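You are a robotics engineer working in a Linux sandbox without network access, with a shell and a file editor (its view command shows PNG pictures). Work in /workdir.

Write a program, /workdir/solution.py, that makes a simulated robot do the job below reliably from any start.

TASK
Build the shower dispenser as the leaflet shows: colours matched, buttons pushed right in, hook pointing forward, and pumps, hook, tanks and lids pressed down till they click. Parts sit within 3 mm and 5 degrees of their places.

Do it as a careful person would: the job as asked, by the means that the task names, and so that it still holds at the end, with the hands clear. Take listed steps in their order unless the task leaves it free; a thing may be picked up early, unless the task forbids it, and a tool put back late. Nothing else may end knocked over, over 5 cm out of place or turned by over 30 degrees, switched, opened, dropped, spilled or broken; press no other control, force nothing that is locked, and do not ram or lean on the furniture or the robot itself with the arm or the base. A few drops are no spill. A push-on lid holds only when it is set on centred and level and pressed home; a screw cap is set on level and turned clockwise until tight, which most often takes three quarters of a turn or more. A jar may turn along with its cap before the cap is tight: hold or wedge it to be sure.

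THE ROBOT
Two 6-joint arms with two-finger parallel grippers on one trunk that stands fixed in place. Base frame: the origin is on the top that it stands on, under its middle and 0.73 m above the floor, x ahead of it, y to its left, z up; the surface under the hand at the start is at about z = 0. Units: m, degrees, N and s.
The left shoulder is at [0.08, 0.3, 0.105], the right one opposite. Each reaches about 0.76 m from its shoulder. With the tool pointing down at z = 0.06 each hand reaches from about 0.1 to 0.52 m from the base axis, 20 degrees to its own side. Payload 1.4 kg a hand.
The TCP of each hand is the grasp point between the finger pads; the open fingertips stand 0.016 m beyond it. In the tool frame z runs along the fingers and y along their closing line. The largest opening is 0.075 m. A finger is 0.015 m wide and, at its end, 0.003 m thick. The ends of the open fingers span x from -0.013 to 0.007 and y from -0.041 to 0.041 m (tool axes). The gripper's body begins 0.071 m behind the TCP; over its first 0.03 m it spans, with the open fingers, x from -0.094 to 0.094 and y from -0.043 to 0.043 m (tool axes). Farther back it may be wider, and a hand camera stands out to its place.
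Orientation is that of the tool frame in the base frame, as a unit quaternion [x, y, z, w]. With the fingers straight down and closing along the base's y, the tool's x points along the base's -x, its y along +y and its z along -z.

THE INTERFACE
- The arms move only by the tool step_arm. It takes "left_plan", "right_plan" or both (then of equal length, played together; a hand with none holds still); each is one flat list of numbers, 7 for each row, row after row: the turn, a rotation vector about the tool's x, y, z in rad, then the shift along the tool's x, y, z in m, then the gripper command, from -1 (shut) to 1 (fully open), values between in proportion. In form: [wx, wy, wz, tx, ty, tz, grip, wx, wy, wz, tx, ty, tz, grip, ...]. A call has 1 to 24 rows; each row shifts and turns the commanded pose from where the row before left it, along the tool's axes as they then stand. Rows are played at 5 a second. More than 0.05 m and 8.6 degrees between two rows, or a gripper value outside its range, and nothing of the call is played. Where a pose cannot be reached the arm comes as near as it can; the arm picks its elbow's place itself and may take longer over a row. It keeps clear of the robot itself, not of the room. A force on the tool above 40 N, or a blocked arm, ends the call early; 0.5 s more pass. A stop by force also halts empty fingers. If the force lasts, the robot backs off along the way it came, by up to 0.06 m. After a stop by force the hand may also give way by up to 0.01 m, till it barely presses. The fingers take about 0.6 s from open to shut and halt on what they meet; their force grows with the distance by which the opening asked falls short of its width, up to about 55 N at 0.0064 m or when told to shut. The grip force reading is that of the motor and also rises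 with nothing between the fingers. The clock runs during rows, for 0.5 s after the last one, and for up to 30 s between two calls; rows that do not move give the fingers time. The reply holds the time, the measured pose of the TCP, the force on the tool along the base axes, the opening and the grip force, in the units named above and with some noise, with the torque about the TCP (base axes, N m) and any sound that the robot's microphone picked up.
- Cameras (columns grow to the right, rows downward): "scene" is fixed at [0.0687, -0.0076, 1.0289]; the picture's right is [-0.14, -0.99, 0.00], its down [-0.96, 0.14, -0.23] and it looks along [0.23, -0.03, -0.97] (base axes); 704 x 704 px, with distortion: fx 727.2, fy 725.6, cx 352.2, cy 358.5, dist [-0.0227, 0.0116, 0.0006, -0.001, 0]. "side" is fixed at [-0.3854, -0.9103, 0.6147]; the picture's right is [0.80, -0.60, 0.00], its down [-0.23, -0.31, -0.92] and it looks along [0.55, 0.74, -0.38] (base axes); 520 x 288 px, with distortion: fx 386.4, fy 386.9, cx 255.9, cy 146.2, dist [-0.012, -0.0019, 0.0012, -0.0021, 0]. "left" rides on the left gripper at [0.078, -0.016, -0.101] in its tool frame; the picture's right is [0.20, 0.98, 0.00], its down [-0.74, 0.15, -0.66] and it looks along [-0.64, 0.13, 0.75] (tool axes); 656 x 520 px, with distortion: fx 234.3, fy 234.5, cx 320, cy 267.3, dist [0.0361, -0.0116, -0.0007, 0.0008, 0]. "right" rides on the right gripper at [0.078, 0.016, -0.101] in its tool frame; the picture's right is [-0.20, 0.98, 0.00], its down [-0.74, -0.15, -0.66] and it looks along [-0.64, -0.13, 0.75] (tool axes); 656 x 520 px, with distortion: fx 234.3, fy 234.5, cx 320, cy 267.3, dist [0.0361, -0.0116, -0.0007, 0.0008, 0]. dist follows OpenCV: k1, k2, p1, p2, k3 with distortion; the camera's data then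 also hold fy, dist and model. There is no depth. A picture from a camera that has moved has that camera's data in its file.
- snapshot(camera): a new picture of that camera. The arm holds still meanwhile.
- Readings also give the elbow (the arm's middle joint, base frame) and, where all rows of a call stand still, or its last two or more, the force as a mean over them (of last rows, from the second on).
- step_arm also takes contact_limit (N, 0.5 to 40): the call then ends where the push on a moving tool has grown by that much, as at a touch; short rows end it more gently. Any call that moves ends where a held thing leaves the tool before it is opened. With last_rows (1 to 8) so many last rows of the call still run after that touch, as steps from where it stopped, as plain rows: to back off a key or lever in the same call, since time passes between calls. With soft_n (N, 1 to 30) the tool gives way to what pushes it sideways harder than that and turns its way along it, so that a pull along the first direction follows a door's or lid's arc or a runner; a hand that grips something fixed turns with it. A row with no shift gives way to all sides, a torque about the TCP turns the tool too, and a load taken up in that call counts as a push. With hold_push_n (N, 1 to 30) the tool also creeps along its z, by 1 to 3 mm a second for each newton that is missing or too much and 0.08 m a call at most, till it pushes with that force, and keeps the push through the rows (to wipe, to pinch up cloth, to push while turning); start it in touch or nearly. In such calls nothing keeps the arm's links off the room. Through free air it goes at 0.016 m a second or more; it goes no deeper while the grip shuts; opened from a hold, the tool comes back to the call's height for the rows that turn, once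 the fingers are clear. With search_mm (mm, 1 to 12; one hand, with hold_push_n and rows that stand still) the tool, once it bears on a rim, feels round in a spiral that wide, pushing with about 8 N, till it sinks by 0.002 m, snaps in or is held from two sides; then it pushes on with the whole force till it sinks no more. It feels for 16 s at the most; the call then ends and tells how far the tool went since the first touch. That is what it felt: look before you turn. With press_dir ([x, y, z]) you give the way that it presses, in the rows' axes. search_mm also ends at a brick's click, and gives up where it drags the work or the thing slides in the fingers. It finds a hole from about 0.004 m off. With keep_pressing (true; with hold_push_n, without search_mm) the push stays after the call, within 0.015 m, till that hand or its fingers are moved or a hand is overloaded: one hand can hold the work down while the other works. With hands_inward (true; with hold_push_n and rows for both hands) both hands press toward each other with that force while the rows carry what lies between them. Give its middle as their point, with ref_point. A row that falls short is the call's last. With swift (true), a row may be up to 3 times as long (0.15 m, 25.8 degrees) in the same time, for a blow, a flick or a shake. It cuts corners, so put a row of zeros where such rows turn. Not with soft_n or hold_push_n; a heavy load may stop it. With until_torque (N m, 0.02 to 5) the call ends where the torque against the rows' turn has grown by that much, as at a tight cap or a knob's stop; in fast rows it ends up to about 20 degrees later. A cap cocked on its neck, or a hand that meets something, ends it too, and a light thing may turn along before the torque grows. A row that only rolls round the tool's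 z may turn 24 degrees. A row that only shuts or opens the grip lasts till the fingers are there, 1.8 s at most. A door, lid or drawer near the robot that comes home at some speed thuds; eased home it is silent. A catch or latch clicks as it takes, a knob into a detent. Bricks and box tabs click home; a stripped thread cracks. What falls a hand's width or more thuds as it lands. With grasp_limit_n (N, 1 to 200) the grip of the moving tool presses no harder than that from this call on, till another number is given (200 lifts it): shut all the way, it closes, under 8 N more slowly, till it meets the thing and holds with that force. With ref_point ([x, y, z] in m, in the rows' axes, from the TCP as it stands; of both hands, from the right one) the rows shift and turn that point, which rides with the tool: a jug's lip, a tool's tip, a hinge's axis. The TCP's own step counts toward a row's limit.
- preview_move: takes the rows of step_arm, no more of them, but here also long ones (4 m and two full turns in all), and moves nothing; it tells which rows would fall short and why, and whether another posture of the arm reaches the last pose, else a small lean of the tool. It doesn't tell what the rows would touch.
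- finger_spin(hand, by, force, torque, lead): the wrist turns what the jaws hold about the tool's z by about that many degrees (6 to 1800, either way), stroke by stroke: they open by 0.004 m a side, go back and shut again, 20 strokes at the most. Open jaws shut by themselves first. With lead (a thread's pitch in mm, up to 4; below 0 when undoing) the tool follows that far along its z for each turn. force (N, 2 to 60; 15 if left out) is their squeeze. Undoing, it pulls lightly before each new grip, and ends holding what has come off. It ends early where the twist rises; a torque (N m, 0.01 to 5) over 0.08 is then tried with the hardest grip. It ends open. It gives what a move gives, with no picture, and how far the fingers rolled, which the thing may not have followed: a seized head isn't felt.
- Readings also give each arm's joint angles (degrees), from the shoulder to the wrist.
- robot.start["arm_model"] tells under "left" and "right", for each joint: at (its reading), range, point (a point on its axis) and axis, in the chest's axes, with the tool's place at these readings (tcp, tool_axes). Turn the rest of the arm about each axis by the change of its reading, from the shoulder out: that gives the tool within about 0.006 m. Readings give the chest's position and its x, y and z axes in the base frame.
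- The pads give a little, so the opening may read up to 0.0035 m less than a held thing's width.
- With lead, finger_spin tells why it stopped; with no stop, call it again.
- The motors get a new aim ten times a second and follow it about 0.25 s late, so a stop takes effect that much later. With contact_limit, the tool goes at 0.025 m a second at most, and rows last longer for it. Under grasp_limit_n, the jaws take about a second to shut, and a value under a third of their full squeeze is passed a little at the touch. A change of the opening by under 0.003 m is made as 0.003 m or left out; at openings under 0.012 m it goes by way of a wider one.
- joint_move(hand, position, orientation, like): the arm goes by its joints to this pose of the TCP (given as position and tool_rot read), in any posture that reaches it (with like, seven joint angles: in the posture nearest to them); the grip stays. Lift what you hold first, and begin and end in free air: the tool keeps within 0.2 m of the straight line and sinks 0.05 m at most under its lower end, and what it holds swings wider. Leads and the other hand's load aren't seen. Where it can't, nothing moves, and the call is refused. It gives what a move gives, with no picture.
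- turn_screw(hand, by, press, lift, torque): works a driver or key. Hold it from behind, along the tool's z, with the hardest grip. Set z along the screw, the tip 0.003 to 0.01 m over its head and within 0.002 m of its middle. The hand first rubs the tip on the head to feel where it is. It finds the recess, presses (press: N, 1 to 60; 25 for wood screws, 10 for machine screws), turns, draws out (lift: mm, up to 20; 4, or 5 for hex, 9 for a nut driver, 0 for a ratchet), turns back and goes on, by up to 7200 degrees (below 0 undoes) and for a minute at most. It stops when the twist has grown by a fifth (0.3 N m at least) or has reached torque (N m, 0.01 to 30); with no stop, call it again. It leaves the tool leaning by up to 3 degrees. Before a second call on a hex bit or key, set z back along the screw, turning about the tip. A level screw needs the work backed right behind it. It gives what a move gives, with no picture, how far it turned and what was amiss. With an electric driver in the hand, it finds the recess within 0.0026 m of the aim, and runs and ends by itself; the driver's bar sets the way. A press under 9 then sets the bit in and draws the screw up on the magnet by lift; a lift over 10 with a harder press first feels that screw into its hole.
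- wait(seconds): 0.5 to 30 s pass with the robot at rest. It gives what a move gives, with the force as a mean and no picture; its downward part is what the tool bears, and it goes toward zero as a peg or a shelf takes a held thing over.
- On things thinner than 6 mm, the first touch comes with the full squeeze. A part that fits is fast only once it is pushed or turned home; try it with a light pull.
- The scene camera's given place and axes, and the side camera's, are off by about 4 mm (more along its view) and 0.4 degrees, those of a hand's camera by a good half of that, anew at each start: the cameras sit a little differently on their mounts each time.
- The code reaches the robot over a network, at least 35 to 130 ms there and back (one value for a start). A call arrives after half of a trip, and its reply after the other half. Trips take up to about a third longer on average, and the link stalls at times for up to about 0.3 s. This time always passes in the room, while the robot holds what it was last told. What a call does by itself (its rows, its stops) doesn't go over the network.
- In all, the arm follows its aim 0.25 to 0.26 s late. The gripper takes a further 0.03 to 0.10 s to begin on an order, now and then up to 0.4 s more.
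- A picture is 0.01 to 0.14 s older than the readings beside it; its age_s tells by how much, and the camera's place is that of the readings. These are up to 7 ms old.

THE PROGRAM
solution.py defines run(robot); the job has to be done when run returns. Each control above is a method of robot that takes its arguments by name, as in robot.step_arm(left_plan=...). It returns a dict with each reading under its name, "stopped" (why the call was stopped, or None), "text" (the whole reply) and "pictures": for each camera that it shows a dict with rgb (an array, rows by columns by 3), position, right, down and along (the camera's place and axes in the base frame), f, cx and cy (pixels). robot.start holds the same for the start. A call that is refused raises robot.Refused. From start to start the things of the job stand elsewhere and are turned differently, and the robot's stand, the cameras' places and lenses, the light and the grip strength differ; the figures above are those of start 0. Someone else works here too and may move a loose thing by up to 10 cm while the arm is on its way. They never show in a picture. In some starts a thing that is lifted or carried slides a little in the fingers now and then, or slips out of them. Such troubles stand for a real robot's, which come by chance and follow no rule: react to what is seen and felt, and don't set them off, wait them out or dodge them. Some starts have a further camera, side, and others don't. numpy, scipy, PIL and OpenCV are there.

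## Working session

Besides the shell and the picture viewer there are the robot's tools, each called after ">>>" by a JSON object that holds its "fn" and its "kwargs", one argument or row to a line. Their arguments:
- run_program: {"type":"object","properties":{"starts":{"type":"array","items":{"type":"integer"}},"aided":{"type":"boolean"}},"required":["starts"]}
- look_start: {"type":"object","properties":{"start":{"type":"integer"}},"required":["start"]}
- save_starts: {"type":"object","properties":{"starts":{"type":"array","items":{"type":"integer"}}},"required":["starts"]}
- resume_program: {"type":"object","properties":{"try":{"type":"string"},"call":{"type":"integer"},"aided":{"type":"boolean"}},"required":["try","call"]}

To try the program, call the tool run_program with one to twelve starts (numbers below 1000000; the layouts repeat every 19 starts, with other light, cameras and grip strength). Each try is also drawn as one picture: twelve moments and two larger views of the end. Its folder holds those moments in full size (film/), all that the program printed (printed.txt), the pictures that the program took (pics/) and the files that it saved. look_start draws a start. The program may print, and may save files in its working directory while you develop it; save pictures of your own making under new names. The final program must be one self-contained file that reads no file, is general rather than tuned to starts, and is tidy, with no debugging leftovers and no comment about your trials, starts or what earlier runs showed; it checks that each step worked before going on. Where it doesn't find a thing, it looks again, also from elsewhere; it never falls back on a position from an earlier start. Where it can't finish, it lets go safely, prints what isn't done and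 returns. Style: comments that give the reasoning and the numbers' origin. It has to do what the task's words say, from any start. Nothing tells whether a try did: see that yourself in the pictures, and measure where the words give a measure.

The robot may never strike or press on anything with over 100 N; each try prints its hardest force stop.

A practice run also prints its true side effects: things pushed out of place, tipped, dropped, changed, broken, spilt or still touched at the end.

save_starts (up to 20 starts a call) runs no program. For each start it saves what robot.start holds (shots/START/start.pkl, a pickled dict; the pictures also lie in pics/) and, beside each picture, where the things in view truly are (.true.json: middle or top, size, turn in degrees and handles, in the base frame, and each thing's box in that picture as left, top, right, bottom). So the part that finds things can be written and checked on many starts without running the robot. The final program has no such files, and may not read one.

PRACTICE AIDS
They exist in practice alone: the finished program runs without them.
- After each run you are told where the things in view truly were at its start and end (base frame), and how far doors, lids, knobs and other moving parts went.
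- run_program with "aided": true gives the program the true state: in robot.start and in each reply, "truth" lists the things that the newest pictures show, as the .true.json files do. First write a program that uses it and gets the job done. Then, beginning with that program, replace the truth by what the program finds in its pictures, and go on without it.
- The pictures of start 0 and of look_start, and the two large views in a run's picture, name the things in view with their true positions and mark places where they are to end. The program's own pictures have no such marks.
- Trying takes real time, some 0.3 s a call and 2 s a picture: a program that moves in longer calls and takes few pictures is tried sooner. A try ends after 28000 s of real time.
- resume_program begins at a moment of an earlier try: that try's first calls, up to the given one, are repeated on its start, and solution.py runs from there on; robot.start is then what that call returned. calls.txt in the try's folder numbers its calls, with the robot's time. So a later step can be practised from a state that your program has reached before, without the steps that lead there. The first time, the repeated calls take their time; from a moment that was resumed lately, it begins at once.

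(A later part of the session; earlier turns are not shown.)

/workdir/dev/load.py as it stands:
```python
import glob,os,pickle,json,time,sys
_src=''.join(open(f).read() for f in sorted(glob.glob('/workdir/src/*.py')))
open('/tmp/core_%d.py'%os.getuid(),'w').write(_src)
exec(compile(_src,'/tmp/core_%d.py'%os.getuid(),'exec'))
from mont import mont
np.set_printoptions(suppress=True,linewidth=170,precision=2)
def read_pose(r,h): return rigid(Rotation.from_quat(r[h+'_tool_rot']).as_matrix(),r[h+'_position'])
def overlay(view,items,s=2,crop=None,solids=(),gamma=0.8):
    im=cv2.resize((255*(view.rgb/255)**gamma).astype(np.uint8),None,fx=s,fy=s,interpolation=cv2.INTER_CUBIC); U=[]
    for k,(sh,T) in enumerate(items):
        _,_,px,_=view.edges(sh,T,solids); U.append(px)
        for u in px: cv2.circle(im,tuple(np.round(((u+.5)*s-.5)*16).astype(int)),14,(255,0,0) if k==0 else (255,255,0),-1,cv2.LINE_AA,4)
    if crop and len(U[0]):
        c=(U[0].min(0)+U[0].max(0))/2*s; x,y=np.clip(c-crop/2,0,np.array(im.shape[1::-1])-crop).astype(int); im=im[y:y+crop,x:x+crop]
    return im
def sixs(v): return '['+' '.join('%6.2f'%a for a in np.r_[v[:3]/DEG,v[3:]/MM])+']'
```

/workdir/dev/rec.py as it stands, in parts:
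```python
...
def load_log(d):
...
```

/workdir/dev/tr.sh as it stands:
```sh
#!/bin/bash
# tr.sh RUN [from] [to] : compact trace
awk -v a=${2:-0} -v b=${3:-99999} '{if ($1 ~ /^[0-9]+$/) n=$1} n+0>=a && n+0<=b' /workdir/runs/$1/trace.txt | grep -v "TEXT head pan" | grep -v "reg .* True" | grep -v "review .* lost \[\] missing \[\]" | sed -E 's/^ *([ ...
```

```bash
cd /workdir/dev; ./tr.sh 022_start80 319 487 | grep -v "glide\|settle" | cut -c1-170
```

```text
319 measure -1.9 0.69/43 [0.71 -1.60 -1.84 1.93 -0.02 -0.56] true [-37 76 37] tilt 0 yaw -90.0, est-true [1.4 1 0]
319 HOME blue button true [-37 76 37] tilt 0 yaw -90.0, est-true [-0.5 1 0.6]
319 ADVANCE ['hook']
323 pick hook [-53 -168 20] up[0 -1 0] cost 4.7 right lean 50 w24 true [-50 -180 20] tilt 90 yaw -73.0, est-true [-0 -0.2 -0]
323 pick hook [-53 -168 20] up[0 -1 0] cost 4.7 right lean 50 w24 true [-50 -180 20] tilt 90 yaw -73.0, est-true [-0 -0.2 -0]
326 pick hook [-52 -166 20] up[-0.01 -1 0] cost 4.1 right lean 50 w24 true [-50 -180 20] tilt 90 yaw -73.0, est-true [2 1.8 0.1]
331 fingers 0.0 -> 23.4 57.8
333 hand 0.54/21 [0.04 0.21 -0.02 -1.65 0.03 -1.06] gap 23.4
333 true [-52 -179 58] tilt 90 yaw -161.0, est-true [2.1 1.3 1.4]
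333 place stage [-70 -190 34] up[0 0 1] lean 40
336 hand 0.74/51 [0.42 -1.55 -0.17 -0.06 0.27 0.90] gap 23.0
336 true [-83 -191 96] tilt 1 yaw -91.0, est-true [0.8 -0.5 -2.2]
339 fingers 31.0 -> 31.3 0.0
340 pick hook [-70 -190 34] up[0 0 1] cost 1.2 right lean 10 w16 true [-90 -182 36] tilt 0 yaw -110.0, est-true [7.5 -8 -0.5]
343 pick hook [-78 -185 34] up[-0 -0 1] cost 1.1 right lean 10 w16 true [-90 -182 36] tilt 0 yaw -110.0, est-true [0.2 1 -0.5]
345 pick hook [-78 -185 34] up[-0 0 1] cost 0.5 right lean 10 w16 true [-90 -182 36] tilt 0 yaw -110.0, est-true [0.1 0.6 -0.5]
348 fingers 0.0 -> 15.1 58.0
350 hand 0.54/22 [0.15 1.27 0.21 -0.84 0.18 -0.09] gap 15.1
350 true [-90 -182 86] tilt 0 yaw -109.0, est-true [1.1 0.2 -0.9]
350 place SEAT8 [5 -97 76] up[0 0 1] lean 11
352 hand 0.43/22 [-0.01 0.20 -0.06 0.18 -0.11 -0.07] gap 15.1
352 true [-8 -100 110] tilt 1 yaw -90.0, est-true [-0.1 0.6 -0.2]
356 hand 0.33/22 [0.00 0.00 0.00 0.00 0.00 -0.00] gap 15.1
356 true [-7 -98 84] tilt 5 yaw -90.0, est-true [-0.8 0.9 4.8]
356 gate [-0.14 -0.01 -0.17 0.22 0.34 0.28]
358 bear 4 [0.55 0.76 10.53] F [-2.7 -1.1 4.4] lag 1.4
359 bear 7 [0.85 0.19 10.14] F [-2.7 -2.4 5.1] lag 1.9
361 hand 0.23/22 [0.00 0.00 0.00 0.00 0.00 -0.00] gap 15.1
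361 true [-7 -98 83] tilt 5 yaw -90.0, est-true [-0.3 0.8 5.6]
361 sink False [0.7 0.37 11.24]
364 hand 0.32/22 [0.00 0.00 0.00 0.00 0.00 -0.00] gap 15.1
364 true [-7 -98 83] tilt 5 yaw -90.0, est-true [-0.6 0.1 5.8]
364 gate [0.01 0.18 -0.10 0.36 -0.39 0.31]
366 bear 4 [0.44 -0.21 10.78] F [-0.7 -1 3.8] lag 1.3
367 bear 7 [0.24 -0.04 10.36] F [0.5 0.9 7.3] lag 2.1
369 hand 0.31/23 [0.00 0.00 0.00 0.00 0.00 -0.00] gap 15.1
369 true [-7 -98 83] tilt 6 yaw -90.0, est-true [-0.5 0.2 5.7]
369 sink False [0.53 -0.34 11.27]
375 hand 0.30/22 [0.00 0.00 0.00 0.00 0.00 -0.00] gap 15.1
375 true [-8 -97 84] tilt 5 yaw -90.0, est-true [-0.3 0.1 5.5]
375 gate [-0.12 0.00 0.18 -0.30 0.06 0.95]
377 bear 4 [-0.48 0.08 10.29] F [-2.4 -2.6 4.6] lag 1.6
378 bear 7 [-0.45 -0.57 10.02] F [-0.8 0 6.5] lag 2.0
380 hand 0.32/23 [0.00 0.00 0.00 0.00 0.00 -0.00] gap 15.1
380 true [-8 -98 83] tilt 6 yaw -90.0, est-true [-0.4 0.8 5.5]
380 sink False [-0.37 0.36 11.07]
387 hand 0.32/22 [0.00 0.00 0.00 0.00 0.00 -0.00] gap 15.1
387 true [-7 -99 83] tilt 5 yaw -90.0, est-true [-1.1 1.1 5.7]
387 gate [0.09 -0.20 0.10 0.45 0.24 0.24]
389 bear 4 [0.1 0.72 10.18] F [-2.8 -3 3.8] lag 1.4
390 bear 7 [0.2 0.42 9.78] F [-1.4 -1.1 5.5] lag 2.1
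392 hand 0.27/22 [0.00 0.00 0.00 0.00 0.00 -0.00] gap 15.1
392 true [-7 -99 83] tilt 6 yaw -90.0, est-true [-0.9 0.9 5.5]
392 sink False [0.07 -0.57 11.16]
395 hand 0.33/22 [0.00 0.00 0.00 0.00 0.00 -0.00] gap 15.1
395 true [-6 -98 84] tilt 5 yaw -90.0, est-true [-0.9 0.3 4.8]
395 gate [0.12 0.04 -0.22 0.05 -0.43 0.34]
397 bear 4 [0.25 0.08 10.51] F [-1.7 -1.9 4.5] lag 1.3
398 bear 7 [0.25 -0.2 10.13] F [-1.3 0.1 6] lag 1.9
400 hand 0.28/22 [0.00 0.00 0.00 0.00 0.00 -0.00] gap 15.1
400 true [-6 -98 83] tilt 5 yaw -90.0, est-true [-0.3 0.6 5.8]
400 sink False [1.66 0.04 11.36]
405 hand 0.35/23 [0.00 0.00 0.00 0.00 0.00 -0.00] gap 15.1
405 true [-8 -98 83] tilt 5 yaw -90.0, est-true [-0.7 1.1 5.7]
405 gate [-0.10 0.10 0.18 0.31 -0.06 0.15]
407 bear 4 [0.97 -0.94 9.93] F [-2.1 -2.1 4.1] lag 1.1
408 bear 7 [0.69 -0.74 9.52] F [-1.8 -1 5.7] lag 1.7
410 hand 0.27/22 [0.00 0.00 0.00 0.00 0.00 -0.00] gap 15.1
410 true [-8 -98 83] tilt 6 yaw -90.0, est-true [-0.4 0.9 5.5]
410 sink False [-0.38 0.5 11.06]
416 hand 0.52/30 [-0.24 24.07 0.03 8.51 0.34 7.32] gap 15.1
416 true [-8 -100 85] tilt 5 yaw -90.0, est-true [-8.1 1 1.3]
419 TROUBLE the hook has shifted in the fingers 
420 hand 0.52/28 [-0.10 0.01 -0.02 0.03 0.13 -0.08] gap 15.1
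420 true [-6 -99 106] tilt 5 yaw -90.0, est-true [-9 1.3 1.1]
420 place stage [100 0 34] up[0 0 1] lean 36
422 hand 0.54/23 [0.50 -0.77 0.83 1.75 0.63 2.13] gap 15.1
422 true [100 -10 71] tilt 27 yaw -1.0, est-true [-2.1 -7.1 -2]
425 fingers 23.0 -> 23.0 0.1
426 ADVANCE ['hook']
429 pick hook [100 0 34] up[0 0 1] cost 1.4 right lean 20 w16 true [101 -16 24] tilt 57 yaw 1.0, est-true [-1 3.5 11.5]
429 pick hook [100 0 34] up[0 0 1] cost 1.4 right lean 20 w16 true [101 -16 24] tilt 57 yaw 1.0, est-true [-1 3.5 11.5]
432 review True lost ['hook'] missing []
432 TROUBLE the hook is not where it was 
432 ADVANCE ['hook']
435 pick hook [105 -5 24] up[-1 0 -0] cost 4.0 right lean 40 w16 true [101 -16 24] tilt 57 yaw 1.0, est-true [4.3 9.8 12.5]
435 pick hook [105 -5 24] up[-1 0 -0] cost 4.0 right lean 40 w16 true [101 -16 24] tilt 57 yaw 1.0, est-true [4.3 9.8 12.5]
438 pick hook [103 -31 34] up[-0 0 1] cost 1.4 right lean 30 w16 true [101 -16 24] tilt 57 yaw 1.0, est-true [3.6 -27 11.4]
440 pick hook [102 -30 34] up[-0 -0 1] cost 0.9 right lean 20 w16 true [101 -16 24] tilt 57 yaw 1.0, est-true [1.1 -27 11.4]
443 fingers 0.0 -> 15.1 58.0
445 hand 0.21/22 [0.00 0.00 0.00 -0.00 0.00 -0.00] gap 15.1
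445 true [101 -15 73] tilt 57 yaw 1.0, est-true [-0.1 -27.7 13.1]
445 place SEAT8 [5 -97 76] up[0 0 1] lean 20
448 hand 0.25/24 [0.00 0.00 0.00 -0.00 0.00 -0.00] gap 15.1
448 true [9 -92 102] tilt 55 yaw -90.0, est-true [-28.1 -0.5 13.4]
452 hand 0.24/23 [0.00 0.00 0.00 -0.00 0.00 -0.00] gap 15.1
452 true [21 -100 74] tilt 57 yaw -91.0, est-true [-27.6 1.3 12.6]
455 hand 0.28/23 [0.00 0.00 0.00 -0.00 0.00 -0.00] gap 15.1
455 true [20 -99 76] tilt 57 yaw -91.0, est-true [-28.1 0.8 12.7]
455 gate [0.09 -0.19 0.08 -0.08 -0.72 0.21]
457 bear 4 [5.18 2.19 3.75] F [-1.3 -1.2 1.1] lag 2.3
458 bear 7 [4.81 2.02 2.9] F [0.3 -1.2 4.5] lag 2.7
460 hand 0.29/24 [0.00 0.00 0.00 -0.00 0.00 -0.00] gap 15.1
460 true [26 -96 70] tilt 59 yaw -91.0, est-true [-28 0.7 11.5]
460 sink False [6.07 2.17 4.38]
466 hand 0.22/22 [0.00 0.00 0.00 -0.00 0.00 -0.00] gap 15.1
466 true [20 -99 74] tilt 57 yaw -91.0, est-true [-28.2 1.1 12.4]
466 gate [-0.12 0.16 -0.06 -0.23 -0.38 -2.17]
468 bear 4 [7.51 3.31 3.46] F [-0.4 -0.9 2] lag 2.6
469 bear 7 [7.52 2.54 2.97] F [2 1.6 4.4] lag 3.0
471 hand 0.26/24 [0.00 0.00 0.00 -0.00 0.00 -0.00] gap 15.1
471 true [27 -94 69] tilt 59 yaw -91.0, est-true [-28 0.3 11.9]
471 sink True [7.02 3.81 3.72]
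472 fingers 23.0 -> 23.0 0.1
473 ADVANCE ['hook']
473 push hook right cost 1.1 lean 10
475 measure 19.7 0.24/50 [0.89 -1.66 -0.15 7.03 3.80 19.72] true [24 -94 62] tilt 88 yaw -91.0, est-true [-25 0.3 18.9]
479 bear 10 [0.94 2.82 3.23] F [0.4 -0.6 7.6] lag 3.1
480 bear 18 [0.36 1.12 1.67] F [-0.3 0.1 17.1] lag 4.3
481 bear 25 [-1.63 -0.32 -3.02] F [2 0.7 23.2] lag 5.5
482 bear 31 [-2.45 -0.22 -5.03] F [1.1 0.5 30.8] lag 6.9
483 bear 37 [-2.19 -0.79 -6.15] F [0.1 0.6 35.8] lag 8.2
484 TEXT stopped in row 3 (right hand): the force on the tool passed its limit at 40 N (the readings are from after the stop); the commanded pose is now the measured one
487 TROUBLE the right arm was stopped (stopped in row 3 (right hand): the force on the tool passed its limit at 40 N (the readings are from after the stop); the commanded
487 ADVANCE ['hook']
487 push hook right cost 1.2 lean 10
```

```bash
cd /workdir/dev; cat looks.py bodyt.py; ls
```

```text
"""python3 looks.py RUN n1 n2 ... : redo these looks with the present code (n = number of the snapshot call)"""
from load import *
import rec,load
exec(open('trace.py').read(),vars(load)); from load import *; from load import _tr,_job
def redo(d,n,L=None):
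    R=rec.Replay(d) if L is None else L; R.n=n-1; _tr[:]=[None,R]
    job=load_state(R,f'{d}/st/look_{n-1}.pkl'); load.save_state=lambda *a:None
    return job,job.looker,job.look(job.looker)
def show(job,arm,v,s=1.5,crop=None):
    b=job.bench; items=[(BODY,b.body)]+[(p.shape,p.pose) for p in b.others()]
    im=overlay(v,items,s,gamma=0.7); so=v.solids; v.solids=placed(finger_shape(arm.gap),arm.tool(),-0.5*MM)
    for sh,P,col in ([(arm.part.shape,arm.tool()@inverse(arm.grasp),(0,255,255))] if arm.part else [])+[(finger_shape(arm.gap),arm.tool(),(0,255,0))]:
        for u in v.edges(sh,P)[2]: cv2.circle(im,tuple(np.round(((u+.5)*s-.5)*16).astype(int)),14,col,-1,cv2.LINE_AA,4)
    v.solids=so
    if crop:
        c=v.project(carry(arm.tool(),np.array([[0,0,0.01]])))[0]*s; x,y=np.clip(c-crop/2,0,np.array(im.shape[1::-1])-crop).astype(int); im=im[y:y+crop,x:x+crop]
    return im
if __name__=='__main__':
    d=sys.argv[1]; R=rec.Replay(d); ims=[]; ns=[int(a) for a in sys.argv[2:] if a.isdigit()]; zoom='z' in sys.argv
    for n in ns: ims.append(show(*redo(d,n,R),*((2.5,600) if zoom else (1.4,None))))
    mont(ims,3 if zoom else 2,'../v/a.png',ns)
import sys,rec,numpy as np
L=rec.load_log(sys.argv[1]); last=None
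names=sys.argv[2:] or ['dispenser body','brown work board']
for n,(nm,k,r) in enumerate(L):
    T=r.get('truth') or []
    cur={t['name']:(tuple(np.round(np.array(t['centre'])*1000).astype(int).tolist()),t['tilt'],t['yaw']) for t in T if t['name'] in names}
    last=last or {}
    for a,b in cur.items():
        if last.get(a)!=b: print(n,a,b); last[a]=b
__pycache__
bodyt.py
build.py
cal1.pkl
cal14.pkl
cal6.pkl
cam0.py
cams.pkl
cams2.pkl
cams3.pkl
coll.pkl
collp.pkl
colours.pkl
det.py
fit0.py
ghost.py
hookv.pkl
kin0.py
lint.py
load.py
looks.py
mont.py
mounts.pkl
moved.py
rec.py
replay.py
rob1.py
stats.py
sub.py
t1.py
t10.py
t11.py
t12.py
t13.py
t14.py
t15.py
t16.py
t17.py
t18.py
t19.py
t2.py
t20.py
t21.py
t22.py
t23.py
t24.py
t25.py
t26.py
t27.py
t28.py
t29.py
t3.py
t30.py
t31.py
t32.py
t33.py
t34.py
t35.py
t36.py
t37.py
t38.py
t39.py
t4.py
t40.py
t41.py
t42.py
t43.py
t44.py
t45.py
t46.py
t47.py
t48.py
t49.py
t5.py
t50.py
t51.py
t52.py
t53.py
t54.py
t55.py
t56.py
t57.py
t5b.py
t6.py
t7.py
t8.py
t9.py
tr.sh
trace.py
x1.py
x2.py
x3.py
x4.py
x5.py
x6.py
x7.py
x8.py
x9.py
```

```bash
cd /workdir/dev; python3 looks.py ../runs/022_start80 350 352 356 361 416 445 z 2>&1 | cut -c1-160
```

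```text
 350    0.0   reg right True 0.74/268 x2 [ 0.01  0.06 -0.02  0.36  0.04  0.06] 0.1s
 350    0.0   hand 0.54/22 [ 0.15  1.27  0.21 -0.84  0.18 -0.09] gap 15.1
 350    0.0     true [ -90. -182.   86.] tilt 0 yaw -109.0, est-true [ 1.1  0.2 -0.9]
 352    0.0   reg right True 0.77/468 x2 [ 0.25 -0.10  0.21 -0.07 -1.31 -0.46] 0.2s
 352    0.0   hand 0.43/22 [-0.01  0.20 -0.06  0.18 -0.11 -0.07] gap 15.1
 352    0.0     true [  -8. -100.  110.] tilt 1 yaw -90.0, est-true [-0.1  0.6 -0.2]
 356    0.0   reg right True 0.70/418 x2 [-0.06  0.03  0.07 -0.05 -0.03 -0.07] 0.2s
 356    0.0   hand 0.33/22 [ 0.00  0.00  0.00  0.00  0.00 -0.00] gap 15.1
 356    0.0     true [ -7. -98.  84.] tilt 5 yaw -90.0, est-true [-0.8  0.9  4.8]
 361    0.0   reg right True 0.71/421 x2 [ 0.01  0.01 -0.06  0.25  0.22 -0.16] 0.2s
 361    0.0   hand 0.23/22 [ 0.00  0.00  0.00  0.00  0.00 -0.00] gap 15.1
 361    0.0     true [ -7. -98.  83.] tilt 5 yaw -90.0, est-true [-0.3  0.8  5.6]
 416    0.0   reg right True 0.69/416 x2 [-0.03 -0.11  0.05 -0.41 -0.21 -0.67] 0.2s
 416    0.0   hand 0.52/30 [-0.24 24.07  0.03  8.51  0.34  7.32] gap 15.1
 416    0.0     true [  -8. -100.   85.] tilt 5 yaw -90.0, est-true [-8.1  1.   1.3]
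 445    0.0   reg right True 0.85/294 x2 [ 0.11 -0.10 -0.01 -0.68 -0.02 -0.65] 0.1s
 445    0.0   hand 0.21/22 [ 0.00  0.00  0.00 -0.00  0.00 -0.00] gap 15.1
 445    0.0     true [101. -15.  73.] tilt 57 yaw 1.0, est-true [ -0.1 -27.7  13.1]
```

View /workdir/v/a.png

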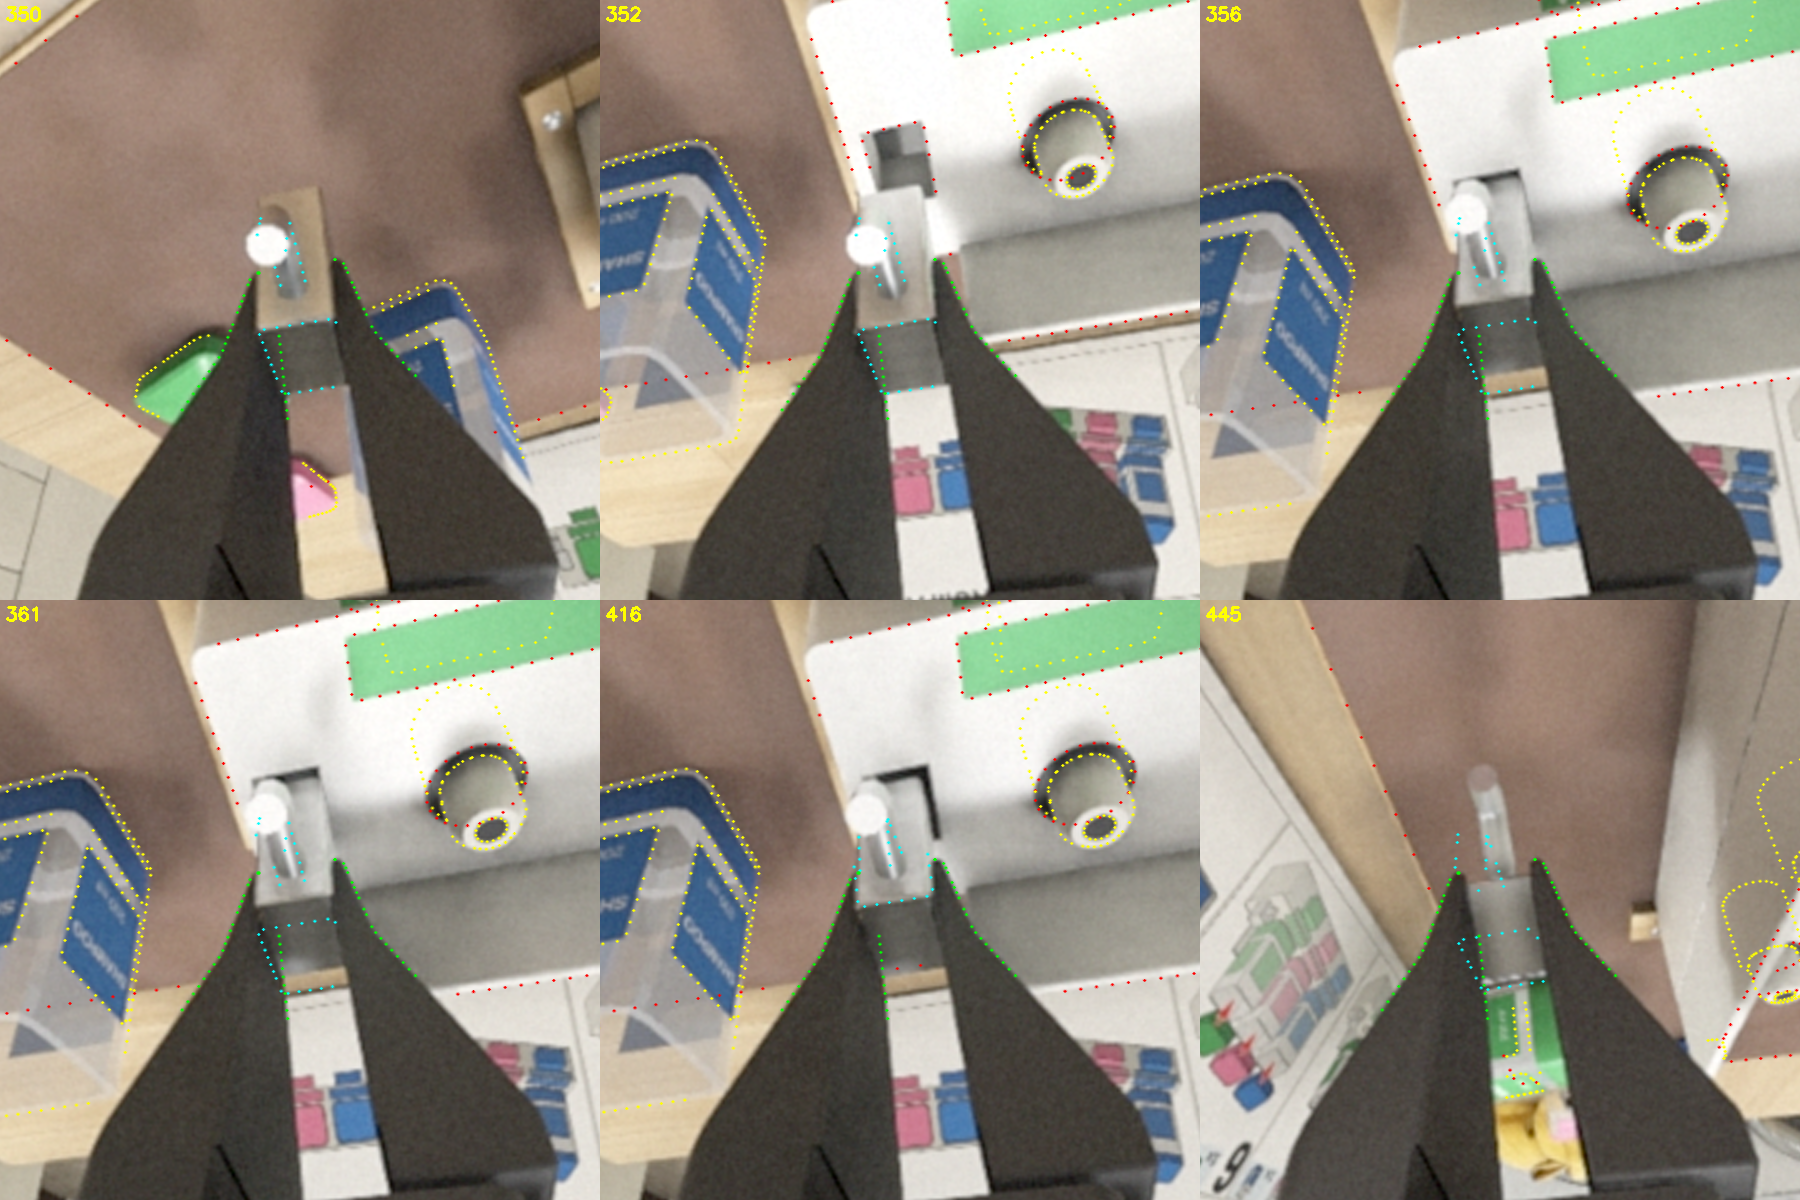

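```bash
cd /workdir/dev; python3 bodyt.py ../runs/022_start75 "dispenser body" | head -20; grep -n "TROUBLE\|HOME" ../runs/022_start75/trace.txt | cut -c1-130 | sed -n 7,50p
```

```text
0 dispenser body ((268, 62, 57), 0, -90.0)
69 dispenser body ((268, 62, 56), 0, -90.0)
71 dispenser body ((268, 62, 57), 0, -90.0)
118 dispenser body ((268, 62, 56), 0, -90.0)
119 dispenser body ((268, 62, 57), 0, -90.0)
162 dispenser body ((268, 62, 56), 0, -90.0)
163 dispenser body ((268, 62, 57), 0, -90.0)
305 dispenser body ((268, 62, 56), 0, -90.0)
306 dispenser body ((268, 62, 57), 0, -90.0)
307 dispenser body ((268, 62, 56), 0, -90.0)
308 dispenser body ((268, 62, 57), 0, -90.0)
315 dispenser body ((268, 62, 56), 0, -90.0)
318 dispenser body ((268, 62, 57), 0, -90.0)
328 dispenser body ((268, 62, 56), 0, -90.0)
329 dispenser body ((268, 62, 57), 0, -90.0)
330 dispenser body ((268, 62, 56), 0, -90.0)
331 dispenser body ((268, 62, 57), 0, -90.0)
354 dispenser body ((268, 62, 56), 0, -90.0)
355 dispenser body ((268, 62, 57), 0, -90.0)
389 dispenser body ((270, 62, 59), 3, -90.0)
427: 357  822.5 HOME hook true [ -8. -98.  62.] tilt 0 yaw -90.0, est-true [ 0.   0.5 -0.5]
502: 418  968.8 HOME pink tank true [  0.  14. 118.] tilt 0 yaw -179.0, est-true [ 7.5 -1.  -8.5]
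556: 462 1058.2 TROUBLE the left arm is held up 
733: 619 1394.7 HOME blue tank true [  4.  88. 117.] tilt 2 yaw 90.0, est-true [  3.5 -11.   -7.5]
744: 635 1433.8 TROUBLE the left arm is held up 
756: 647 1461.6 TROUBLE the left arm is held up 
768: 659 1490.3 TROUBLE the left arm is held up 
780: 674 1524.5 TROUBLE the left arm is held up 
868: 747 1699.1 HOME green tank true [  3. -41. 118.] tilt 0 yaw 179.0, est-true [  4.5 -10.   -8.5]
891: 774 1760.5 TROUBLE the right arm is held up 
930: 812 1849.7 TROUBLE the left arm is held up 
1086: 912 2000.8 TROUBLE the pink lid does not go into its seat 
1134: 952 2081.9 TROUBLE the right arm is held up 
1190: 993 2168.7 HOME blue lid true [  6.  87. 168.] tilt 0 yaw 90.0, est-true [  1.5 -10.   -8. ]
1223:1017 2218.4 TROUBLE the green lid has shifted in the fingers 
1369:1113 2364.1 TROUBLE the green lid has shifted in the fingers 
1430:1158 2461.1 HOME pink lid true [ 20.  17. 167.] tilt 6 yaw 179.0, est-true [-12.5  -4.   -7. ]
1526:1229 2588.2 HOME green lid true [ 19. -47. 165.] tilt 6 yaw -91.0, est-true [-11.5  -4.   -5. ]
1531:1232 2593.2 HOME blue button true [-36.  86.  52.] tilt 6 yaw -91.0, est-true [ -1.5  -9.  -14.4]
1537:1234 2597.0 TROUBLE the pink button is not in its seat 
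1551:1246 2619.6 HOME green button true [-37. -43.  39.] tilt 2 yaw 90.0, est-true [-0.5 -8.  -1.4]
1571:1264 2659.3 HOME pink button true [-37.  21.  42.] tilt 2 yaw 90.0, est-true [-0.5 -8.  -4.4]
```

```bash
cd /workdir/dev; python3 bodyt.py ../runs/022_start75 "dispenser body" | sed -n 20,32p;  ./tr.sh 022_start75 357 418 | cut -c1-170 | head -70
```

```text
389 dispenser body ((270, 62, 59), 3, -90.0)
390 dispenser body ((286, 62, 69), 23, -90.0)
391 dispenser body ((269, 62, 61), 6, -90.0)
392 dispenser body ((265, 62, 65), 2, -89.0)
393 dispenser body ((265, 62, 65), 3, -89.0)
394 dispenser body ((262, 63, 65), 1, -88.0)
396 dispenser body ((261, 63, 65), 0, -88.0)
414 dispenser body ((261, 63, 64), 0, -88.0)
415 dispenser body ((261, 63, 65), 0, -88.0)
435 dispenser body ((263, 62, 65), 3, -88.0)
436 dispenser body ((266, 61, 65), 6, -88.0)
440 dispenser body ((264, 62, 63), 3, -88.0)
441 dispenser body ((262, 62, 64), 2, -88.0)
357 glide [1.3 1.11 0.41] F [-1.6 -1.2 -2]
357 HOME hook true [-8 -98 62] tilt 0 yaw -90.0, est-true [0 0.5 -0.5]
357 ADVANCE ['blue tank', 'pink tank', 'green tank']
360 pick blue tank [87 -176 39] up[-1 0 0] cost 1.7 right lean 20 w54 true [87 -176 39] tilt 90 yaw 134.0, est-true [0.5 0.2 -0.3]
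360 pick pink tank [88 256 39] up[-1 0 -0] cost 3.3 left lean 20 w54 true [87 256 39] tilt 90 yaw -21.0, est-true [1 0.3 -0]
360 pick green tank [55 162 39] up[-1 -0 0] cost 3.5 left lean 20 w54 true [55 162 39] tilt 90 yaw -35.0, est-true [0.1 0.2 0]
360 pick pink tank [88 256 39] up[-1 0 -0] cost 3.3 left lean 20 w54 true [87 256 39] tilt 90 yaw -21.0, est-true [1 0.3 -0]
362 pick pink tank [88 255 38] up[-1 -0 0.01] cost 2.7 left lean 20 w54 true [87 256 39] tilt 90 yaw -21.0, est-true [1.4 -0.5 -0.5]
364 settle x2 1.0 [0.02 -0.03 0.22 -0.53 -0.82 0.01]
365 glide [-0.3 -0.57 -0.33] F [-0.7 0.2 1.9]
366 fingers 0.0 -> 53.3 52.0
367 glide [-1.37 -1.28 -1.39] F [0.3 -0.8 -3]
368 hand 0.57/108 [-0.60 0.15 -0.71 -1.52 0.06 -0.57] gap 53.3
368 true [86 254 99] tilt 90 yaw -4.0, est-true [2 -0.7 -0.8]
368 place stage [-30 -200 39] up[-1 0 0] lean 20
371 hand 0.74/109 [-0.08 0.14 -0.04 0.10 0.12 -0.11] gap 53.3
371 true [-26 -197 95] tilt 91 yaw -100.0, est-true [0.4 -2.7 -1]
372 glide [-0.17 -1.83 -0.01] F [0.6 -4.3 2.2]
373 glide [-0.2 -1.49 0.78] F [1.5 -2.8 3.4]
374 fingers 61.0 -> 61.4 0.1
375 glide [-0.37 -0.18 -1.6] F [-0.9 3.8 -1.8]
375 pick pink tank [-30 -200 39] up[-1 0 0] cost 1.0 right lean 40 w54 true [-30 -198 39] tilt 90 yaw -44.0, est-true [0 -2 0]
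380 pick pink tank [-29 -198 39] up[-1 -0 0] cost 0.4 right lean 40 w54 true [-30 -198 39] tilt 90 yaw -44.0, est-true [0.7 0.3 -0.1]
381 settle x1 0.6 [-0.13 0.07 0.27 0.49 -0.18 1.48]
382 glide [0.22 0.73 -0.35] F [-1 0 1.7]
383 fingers 0.0 -> 53.3 52.0
384 glide [-0.7 1.4 -0.68] F [0.9 -0.3 -2]
385 hand 0.73/62 [0.28 2.35 0.21 0.52 0.13 -0.23] gap 53.3
385 true [-31 -198 100] tilt 90 yaw -161.0, est-true [0.7 0.5 -1.5]
385 place SEAT16 [8 13 110] up[0 0 1] lean 48
388 hand 0.63/62 [-0.11 0.00 0.06 0.05 -0.06 -0.18] gap 53.3
388 true [-59 13 133] tilt 3 yaw 180.0, est-true [1.2 -0.1 0.3]
389 glide [-12.5 1.04 -5.86] F [-7.9 4.7 4.2]
392 settle x3 0.4 [-0.39 -0.56 -0.03 -5.82 -0.35 6.67]
393 hand 0.74/62 [-0.06 -0.00 0.03 -0.01 0.03 0.19] gap 53.3
393 true [7 13 121] tilt 3 yaw -180.0, est-true [3.9 0.1 -8.3]
394 settle x1 0.7 [-0.22 -0.52 -0.38 -2.35 0.14 3.44]
395 hand 0.75/62 [0.01 -0.01 -0.02 -0.01 0.02 0.04] gap 53.3
395 true [5 12 132] tilt 4 yaw -179.0, est-true [6.3 0.1 -11.4]
396 settle x1 0.2 [-0.04 -0.24 0.15 -0.10 0.19 0.19]
397 hand 0.73/62 [-0.05 -0.01 -0.01 -0.01 0.04 0.02] gap 53.3
397 true [0 13 140] tilt 4 yaw -179.0, est-true [8.2 0.2 -11.8]
397 gate [-0.07 0.38 -0.22 0.73 0.24 -0.27]
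398 glide [0.83 0.04 3.26] F [-0.6 0 0.4]
399 bear 4 [-0.21 -0.55 -0.49] F [1.1 0.1 1.7] lag 2.5
401 hand 0.72/51 [-0.15 -0.35 0.01 -0.06 0.03 -0.17] gap 53.3
401 true [2 12 121] tilt 4 yaw -179.0, est-true [8.3 0.4 -11.6]
401 sink True [2.79 -0.55 -0.11]
402 fingers 61.0 -> 61.1 0.1
403 glide [1.99 0.17 -3.64] F [-0.1 0.9 -3]
403 ADVANCE ['blue tank', 'pink tank', 'green tank']
403 push pink tank left cost 1.5 lean 20
408 measure 1.8 0.50/127 [0.92 -0.47 -2.14 -0.65 -0.92 1.84] true [0 14 119] tilt 0 yaw 179.0, est-true [6.9 -1.9 -7.7]
410 settle x2 0.8 [-0.05 -0.02 0.06 -0.78 -0.27 0.19]
411 glide [-0.11 -0.21 0.38] F [2.6 -2.5 2.1]
412 fingers 0.0 -> 53.3 51.9
413 glide [-0.21 -0.41 2.1] F [1.7 -1.1 2.7]
414 bear 10 [-0.61 0.8 -0.22] F [-1.2 1 6.9] lag 2.1
415 TEXT heard: snap
415 bear 18 [-0.2 -0.36 -1.59] F [2 -3.5 19.9] lag 4.4
417 fingers 61.0 -> 61.4 0.1
418 glide [0.66 -0.91 2.1] F [-1.6 3.2 -3.1]
418 HOME pink tank true [0 14 118] tilt 0 yaw -179.0, est-true [7.5 -1 -8.5]
418 ADVANCE ['blue tank', 'green tank']
```

```bash
cd /workdir/dev; python3 bodyt.py ../runs/022_start75 "pink tank" "pink shampoo tank" "dispenser body" | awk '$1>=386 && $1<=396'; python3 - <<'E'
import rec,numpy as np
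L=rec.load_log('../runs/022_start75')
for n in range(386,393):
    nm,k,r=L[n]
    print(n,nm,len(k.get('right_plan',[]))//7,r.get('right_position'),r.get('right_wrist_force'),r.get('right_joint angles'),r['text'].partition('heard')[2][:40])
    if n in(388,389,390): print([(t['name'],np.round(np.array(t['centre'])*1000).tolist(),t['tilt']) for t in r['truth'] if 'pink' in t['name'] or 'pump' in t['name']])
E
python3 looks.py ../runs/022_start75 388 393 2>&1 | cut -c1-160
```

```text
389 dispenser body ((270, 62, 59), 3, -90.0)
390 dispenser body ((286, 62, 69), 23, -90.0)
391 dispenser body ((269, 62, 61), 6, -90.0)
392 dispenser body ((265, 62, 65), 2, -89.0)
393 dispenser body ((265, 62, 65), 3, -89.0)
394 dispenser body ((262, 63, 65), 1, -88.0)
396 dispenser body ((261, 63, 65), 0, -88.0)
386 step_arm 24 [0.2422, 0.0399, 0.1681] [0.6, -7.6, -2.8] [83.0, 17.5, 0.0, 89.4, 69.9, 129.4, -88.4] 
387 step_arm 5 [0.2189, 0.0639, 0.1454] [1.4, -4.8, -2.5] [88.3, 24.1, 0.0, 88.6, 70.7, 134.5, -91.5] 
388 snapshot 0 None None None 
[('pink push button', [231.0, 74.0, 37.0], 0), ('pump unit', [276.0, 75.0, 55.0], 0), ('pump unit', [276.0, 139.0, 55.0], 0), ('pink conditioner tank', [209.0, 75.0, 133.0], 3), ('pink tank lid', [393.0, -239.0, 21.0], 0), ('pump unit', [276.0, 11.0, 55.0], 0)]
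389 step_arm 8 [0.2605, 0.0645, 0.1381] [-7.9, 4.7, 4.2] [81.5, 22.4, 0.0, 91.5, 62.3, 132.7, -103.6] 
[('pink push button', [232.0, 75.0, 42.0], 3), ('pump unit', [278.0, 75.0, 57.0], 4), ('pump unit', [278.0, 139.0, 57.0], 3), ('pink conditioner tank', [248.0, 75.0, 129.0], 5), ('pink tank lid', [393.0, -239.0, 21.0], 0), ('pump unit', [278.0, 11.0, 57.0], 3)]
390 step_arm 7 [0.2805, 0.064, 0.1449] [-5.2, 2.4, 4.2] [79.0, 21.7, 0.0, 92.5, 58.2, 134.5, -106.2] 
[('pink push button', [243.0, 75.0, 66.0], 23), ('pump unit', [292.0, 75.0, 65.0], 23), ('pump unit', [292.0, 139.0, 65.0], 23), ('pink conditioner tank', [269.0, 75.0, 137.0], 2), ('pink tank lid', [393.0, -239.0, 21.0], 0), ('pump unit', [292.0, 11.0, 65.0], 23)]
391 step_arm 8 [0.2905, 0.0632, 0.132] [-0.7, 3.4, 0.9] [77.3, 22.9, 0.0, 93.2, 55.7, 133.4, -106.7] 
392 step_arm 8 [0.2857, 0.0643, 0.1295] [-1.5, 2.3, -0.3] [78.0, 23.1, 0.0, 93.4, 56.1, 133.4, -106.1] 
 388    0.0   reg right True 0.78/302 x2 [-0.35  0.41 -0.38 -2.01  0.38  1.09] 0.2s
 388    0.0   hand 0.63/62 [-0.11  0.00  0.06  0.05 -0.06 -0.18] gap 53.3
 388    0.0     true [-59.  13. 133.] tilt 3 yaw 180.0, est-true [ 1.2 -0.1  0.3]
 393    0.0   reg right True 0.67/255 x4 [-0.90  0.56 -0.27 -3.50 -0.38  6.32] 0.3s
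 393    0.0   hand 0.74/62 [-0.06 -0.00  0.03 -0.01  0.03  0.19] gap 53.3
 393    0.0     true [  7.  13. 121.] tilt 3 yaw -180.0, est-true [ 3.9  0.1 -8.3]
```

View /workdir/v/a.png

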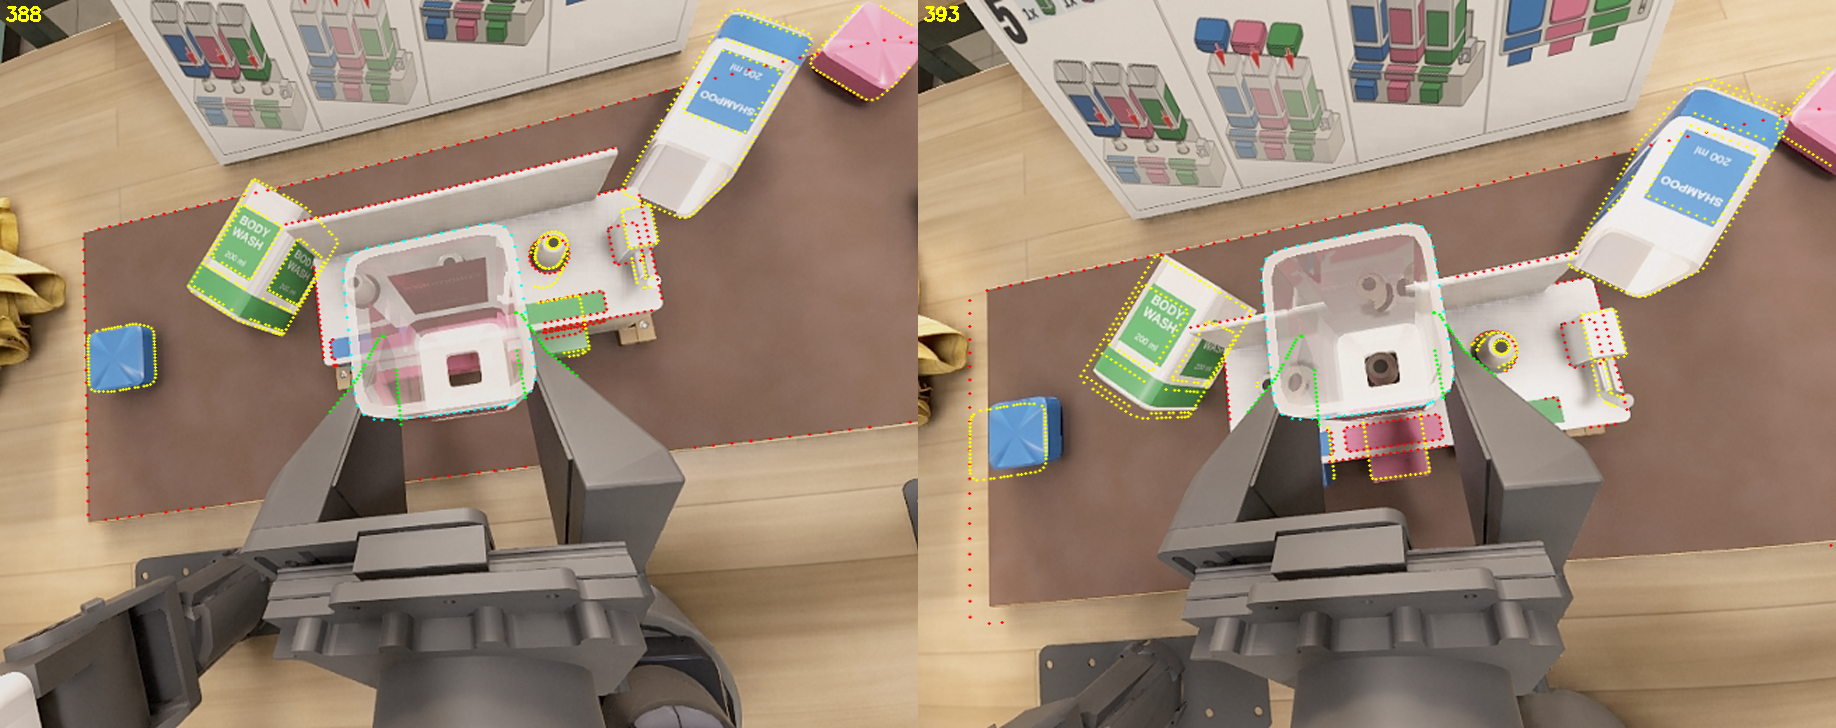

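```bash
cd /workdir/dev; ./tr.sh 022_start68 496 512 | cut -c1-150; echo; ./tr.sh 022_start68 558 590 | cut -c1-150
```

```text
496 fingers 0.0 -> 53.1 58.6
497 glide [-1.23 -0.13 -1.26] F [0.2 -0.9 -3.1]
498 hand 0.75/130 [-0.37 -0.02 0.30 0.62 0.14 -0.23] gap 53.1
498 true [-83 -186 99] tilt 90 yaw -170.0, est-true [1.2 -0.2 0.6]
498 place SEAT16 [7 -51 109] up[0 0 1] lean 60
501 hand 0.67/129 [0.01 0.07 -0.01 -0.00 -0.01 0.20] gap 53.1
501 true [-63 -57 128] tilt 2 yaw -90.0, est-true [1.3 -0.1 0.1]
502 glide [-15.19 -3.16 -7.42] F [-7.3 -1 -0.7]
505 glide [-23.38 -1.45 -3.51] F [-7.5 -1.8 1.1]
507 glide [-2.36 -1.09 -2.58] F [3.2 0.4 0.2]
508 glide [-0.26 -0.93 -0.91] F [2.6 0.9 1.7]
508 TROUBLE the right arm is held up 
509 hand 0.62/130 [-0.04 -0.21 -0.00 0.03 0.01 -0.33] gap 53.1
509 true [-59 -52 137] tilt 0 yaw -90.0, est-true [0.8 -0.3 -0.1]
509 place stage [90 -190 39] up[-1 0 0] lean 30
512 hand 0.75/130 [-0.11 0.10 -0.08 -0.03 0.04 0.11] gap 53.1
512 true [93 -191 102] tilt 90 yaw 164.0, est-true [0.4 0.2 -0.3]

560 pick blue lid [4 318 21] up[0 0 1] cost 0.9 left lean 30 w54 true [4 318 21] tilt 0 yaw -90.0, est-true [0.4 0.2 -0.1]
561 settle x1 0.6 [-0.09 0.02 -0.20 -0.52 0.58 0.83]
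562 glide [-0.09 -0.39 -0.7] F [0 0.9 2.6]
563 fingers 0.0 -> 53.1 58.3
564 glide [1.05 -0.3 -3.34] F [0.6 0.8 -2.3]
565 hand 0.90/44 [0.03 0.01 -0.12 -0.27 0.02 -0.07] gap 53.1
565 true [6 317 55] tilt 0 yaw -91.0, est-true [0.4 0.6 -0.4]
565 place SEAT4 [8 77 162] up[0 0 1] lean 30
568 hand 0.93/44 [-0.09 -0.30 0.31 0.26 -0.10 -0.18] gap 52.9
568 true [6 79 184] tilt 1 yaw 90.0, est-true [0.5 -0 -0.2]
569 settle x1 0.5 [0.16 -0.47 -0.11 -0.29 0.30 1.74]
570 hand 0.89/44 [-0.02 -0.06 0.18 -0.05 -0.02 0.05] gap 52.9
570 true [6 77 167] tilt 0 yaw 91.0, est-true [1.2 -0.4 0.2]
570 gate [0.56 -0.16 0.05 -0.27 -0.40 -1.77]
571 glide [-0.81 -0.66 3.11] F [2.5 1.6 6.3]
572 bear 4 [-0.21 0.02 2.04] F [-1.2 -0.9 3.9] lag 2.8
573 bear 7 [-0.19 0.84 1.43] F [0.3 0.6 7.5] lag 4.9
575 hand 0.92/44 [-0.02 0.64 -0.18 -0.19 -0.08 0.02] gap 52.9
575 true [6 76 165] tilt 1 yaw 91.0, est-true [1 0.2 0]
575 sink False [-0.47 -0.83 3.03]
576 glide [-0.53 -0.77 -4.03] F [-3.3 0.9 -2.3]
577 settle x1 0.8 [0.30 -0.41 -0.17 -1.71 -0.01 1.71]
578 hand 0.89/44 [0.01 -0.56 0.21 0.47 0.01 -0.25] gap 52.9
578 true [6 78 167] tilt 1 yaw 91.0, est-true [1.4 -0.6 0.1]
578 gate [0.96 -0.26 0.08 -0.15 0.36 -1.93]
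579 glide [-0.86 -1.45 3.39] F [3 1 5.6]
580 bear 4 [-1.36 -1.32 2.01] F [-0.7 1.9 3.2] lag 2.7
581 TEXT heard: pop
581 bear 7 [-1.37 0.87 -1.93] F [0.2 0.8 7.6] lag 4.1
583 hand 0.90/43 [-0.04 0.72 -0.09 -0.33 -0.09 0.14] gap 52.9
583 true [6 78 161] tilt 0 yaw 91.0, est-true [1.3 -0.6 0.3]
583 sink True [-0.19 0.38 -0.71]
584 TEXT heard: snap
584 fingers 61.0 -> 61.1 0.1
585 glide [0.51 -0.51 -3.67] F [-3 -0.1 -2.7]
585 HOME blue lid true [6 78 161] tilt 0 yaw 90.0, est-true [1.5 -1 -1]
585 ADVANCE ['blue button', 'pink button', 'green button']
585 push blue button left cost 1.1 lean 50
588 measure -0.4 0.84/16 [-0.70 0.72 0.56 0.42 -0.44 0.58] true [-39 77 37] tilt 0 yaw 91.0, est-true [1.9 -0.4 1.2]
590 settle x2 0.3 [-0.19 -0.20 -0.08 0.46 -0.19 0.00]
```

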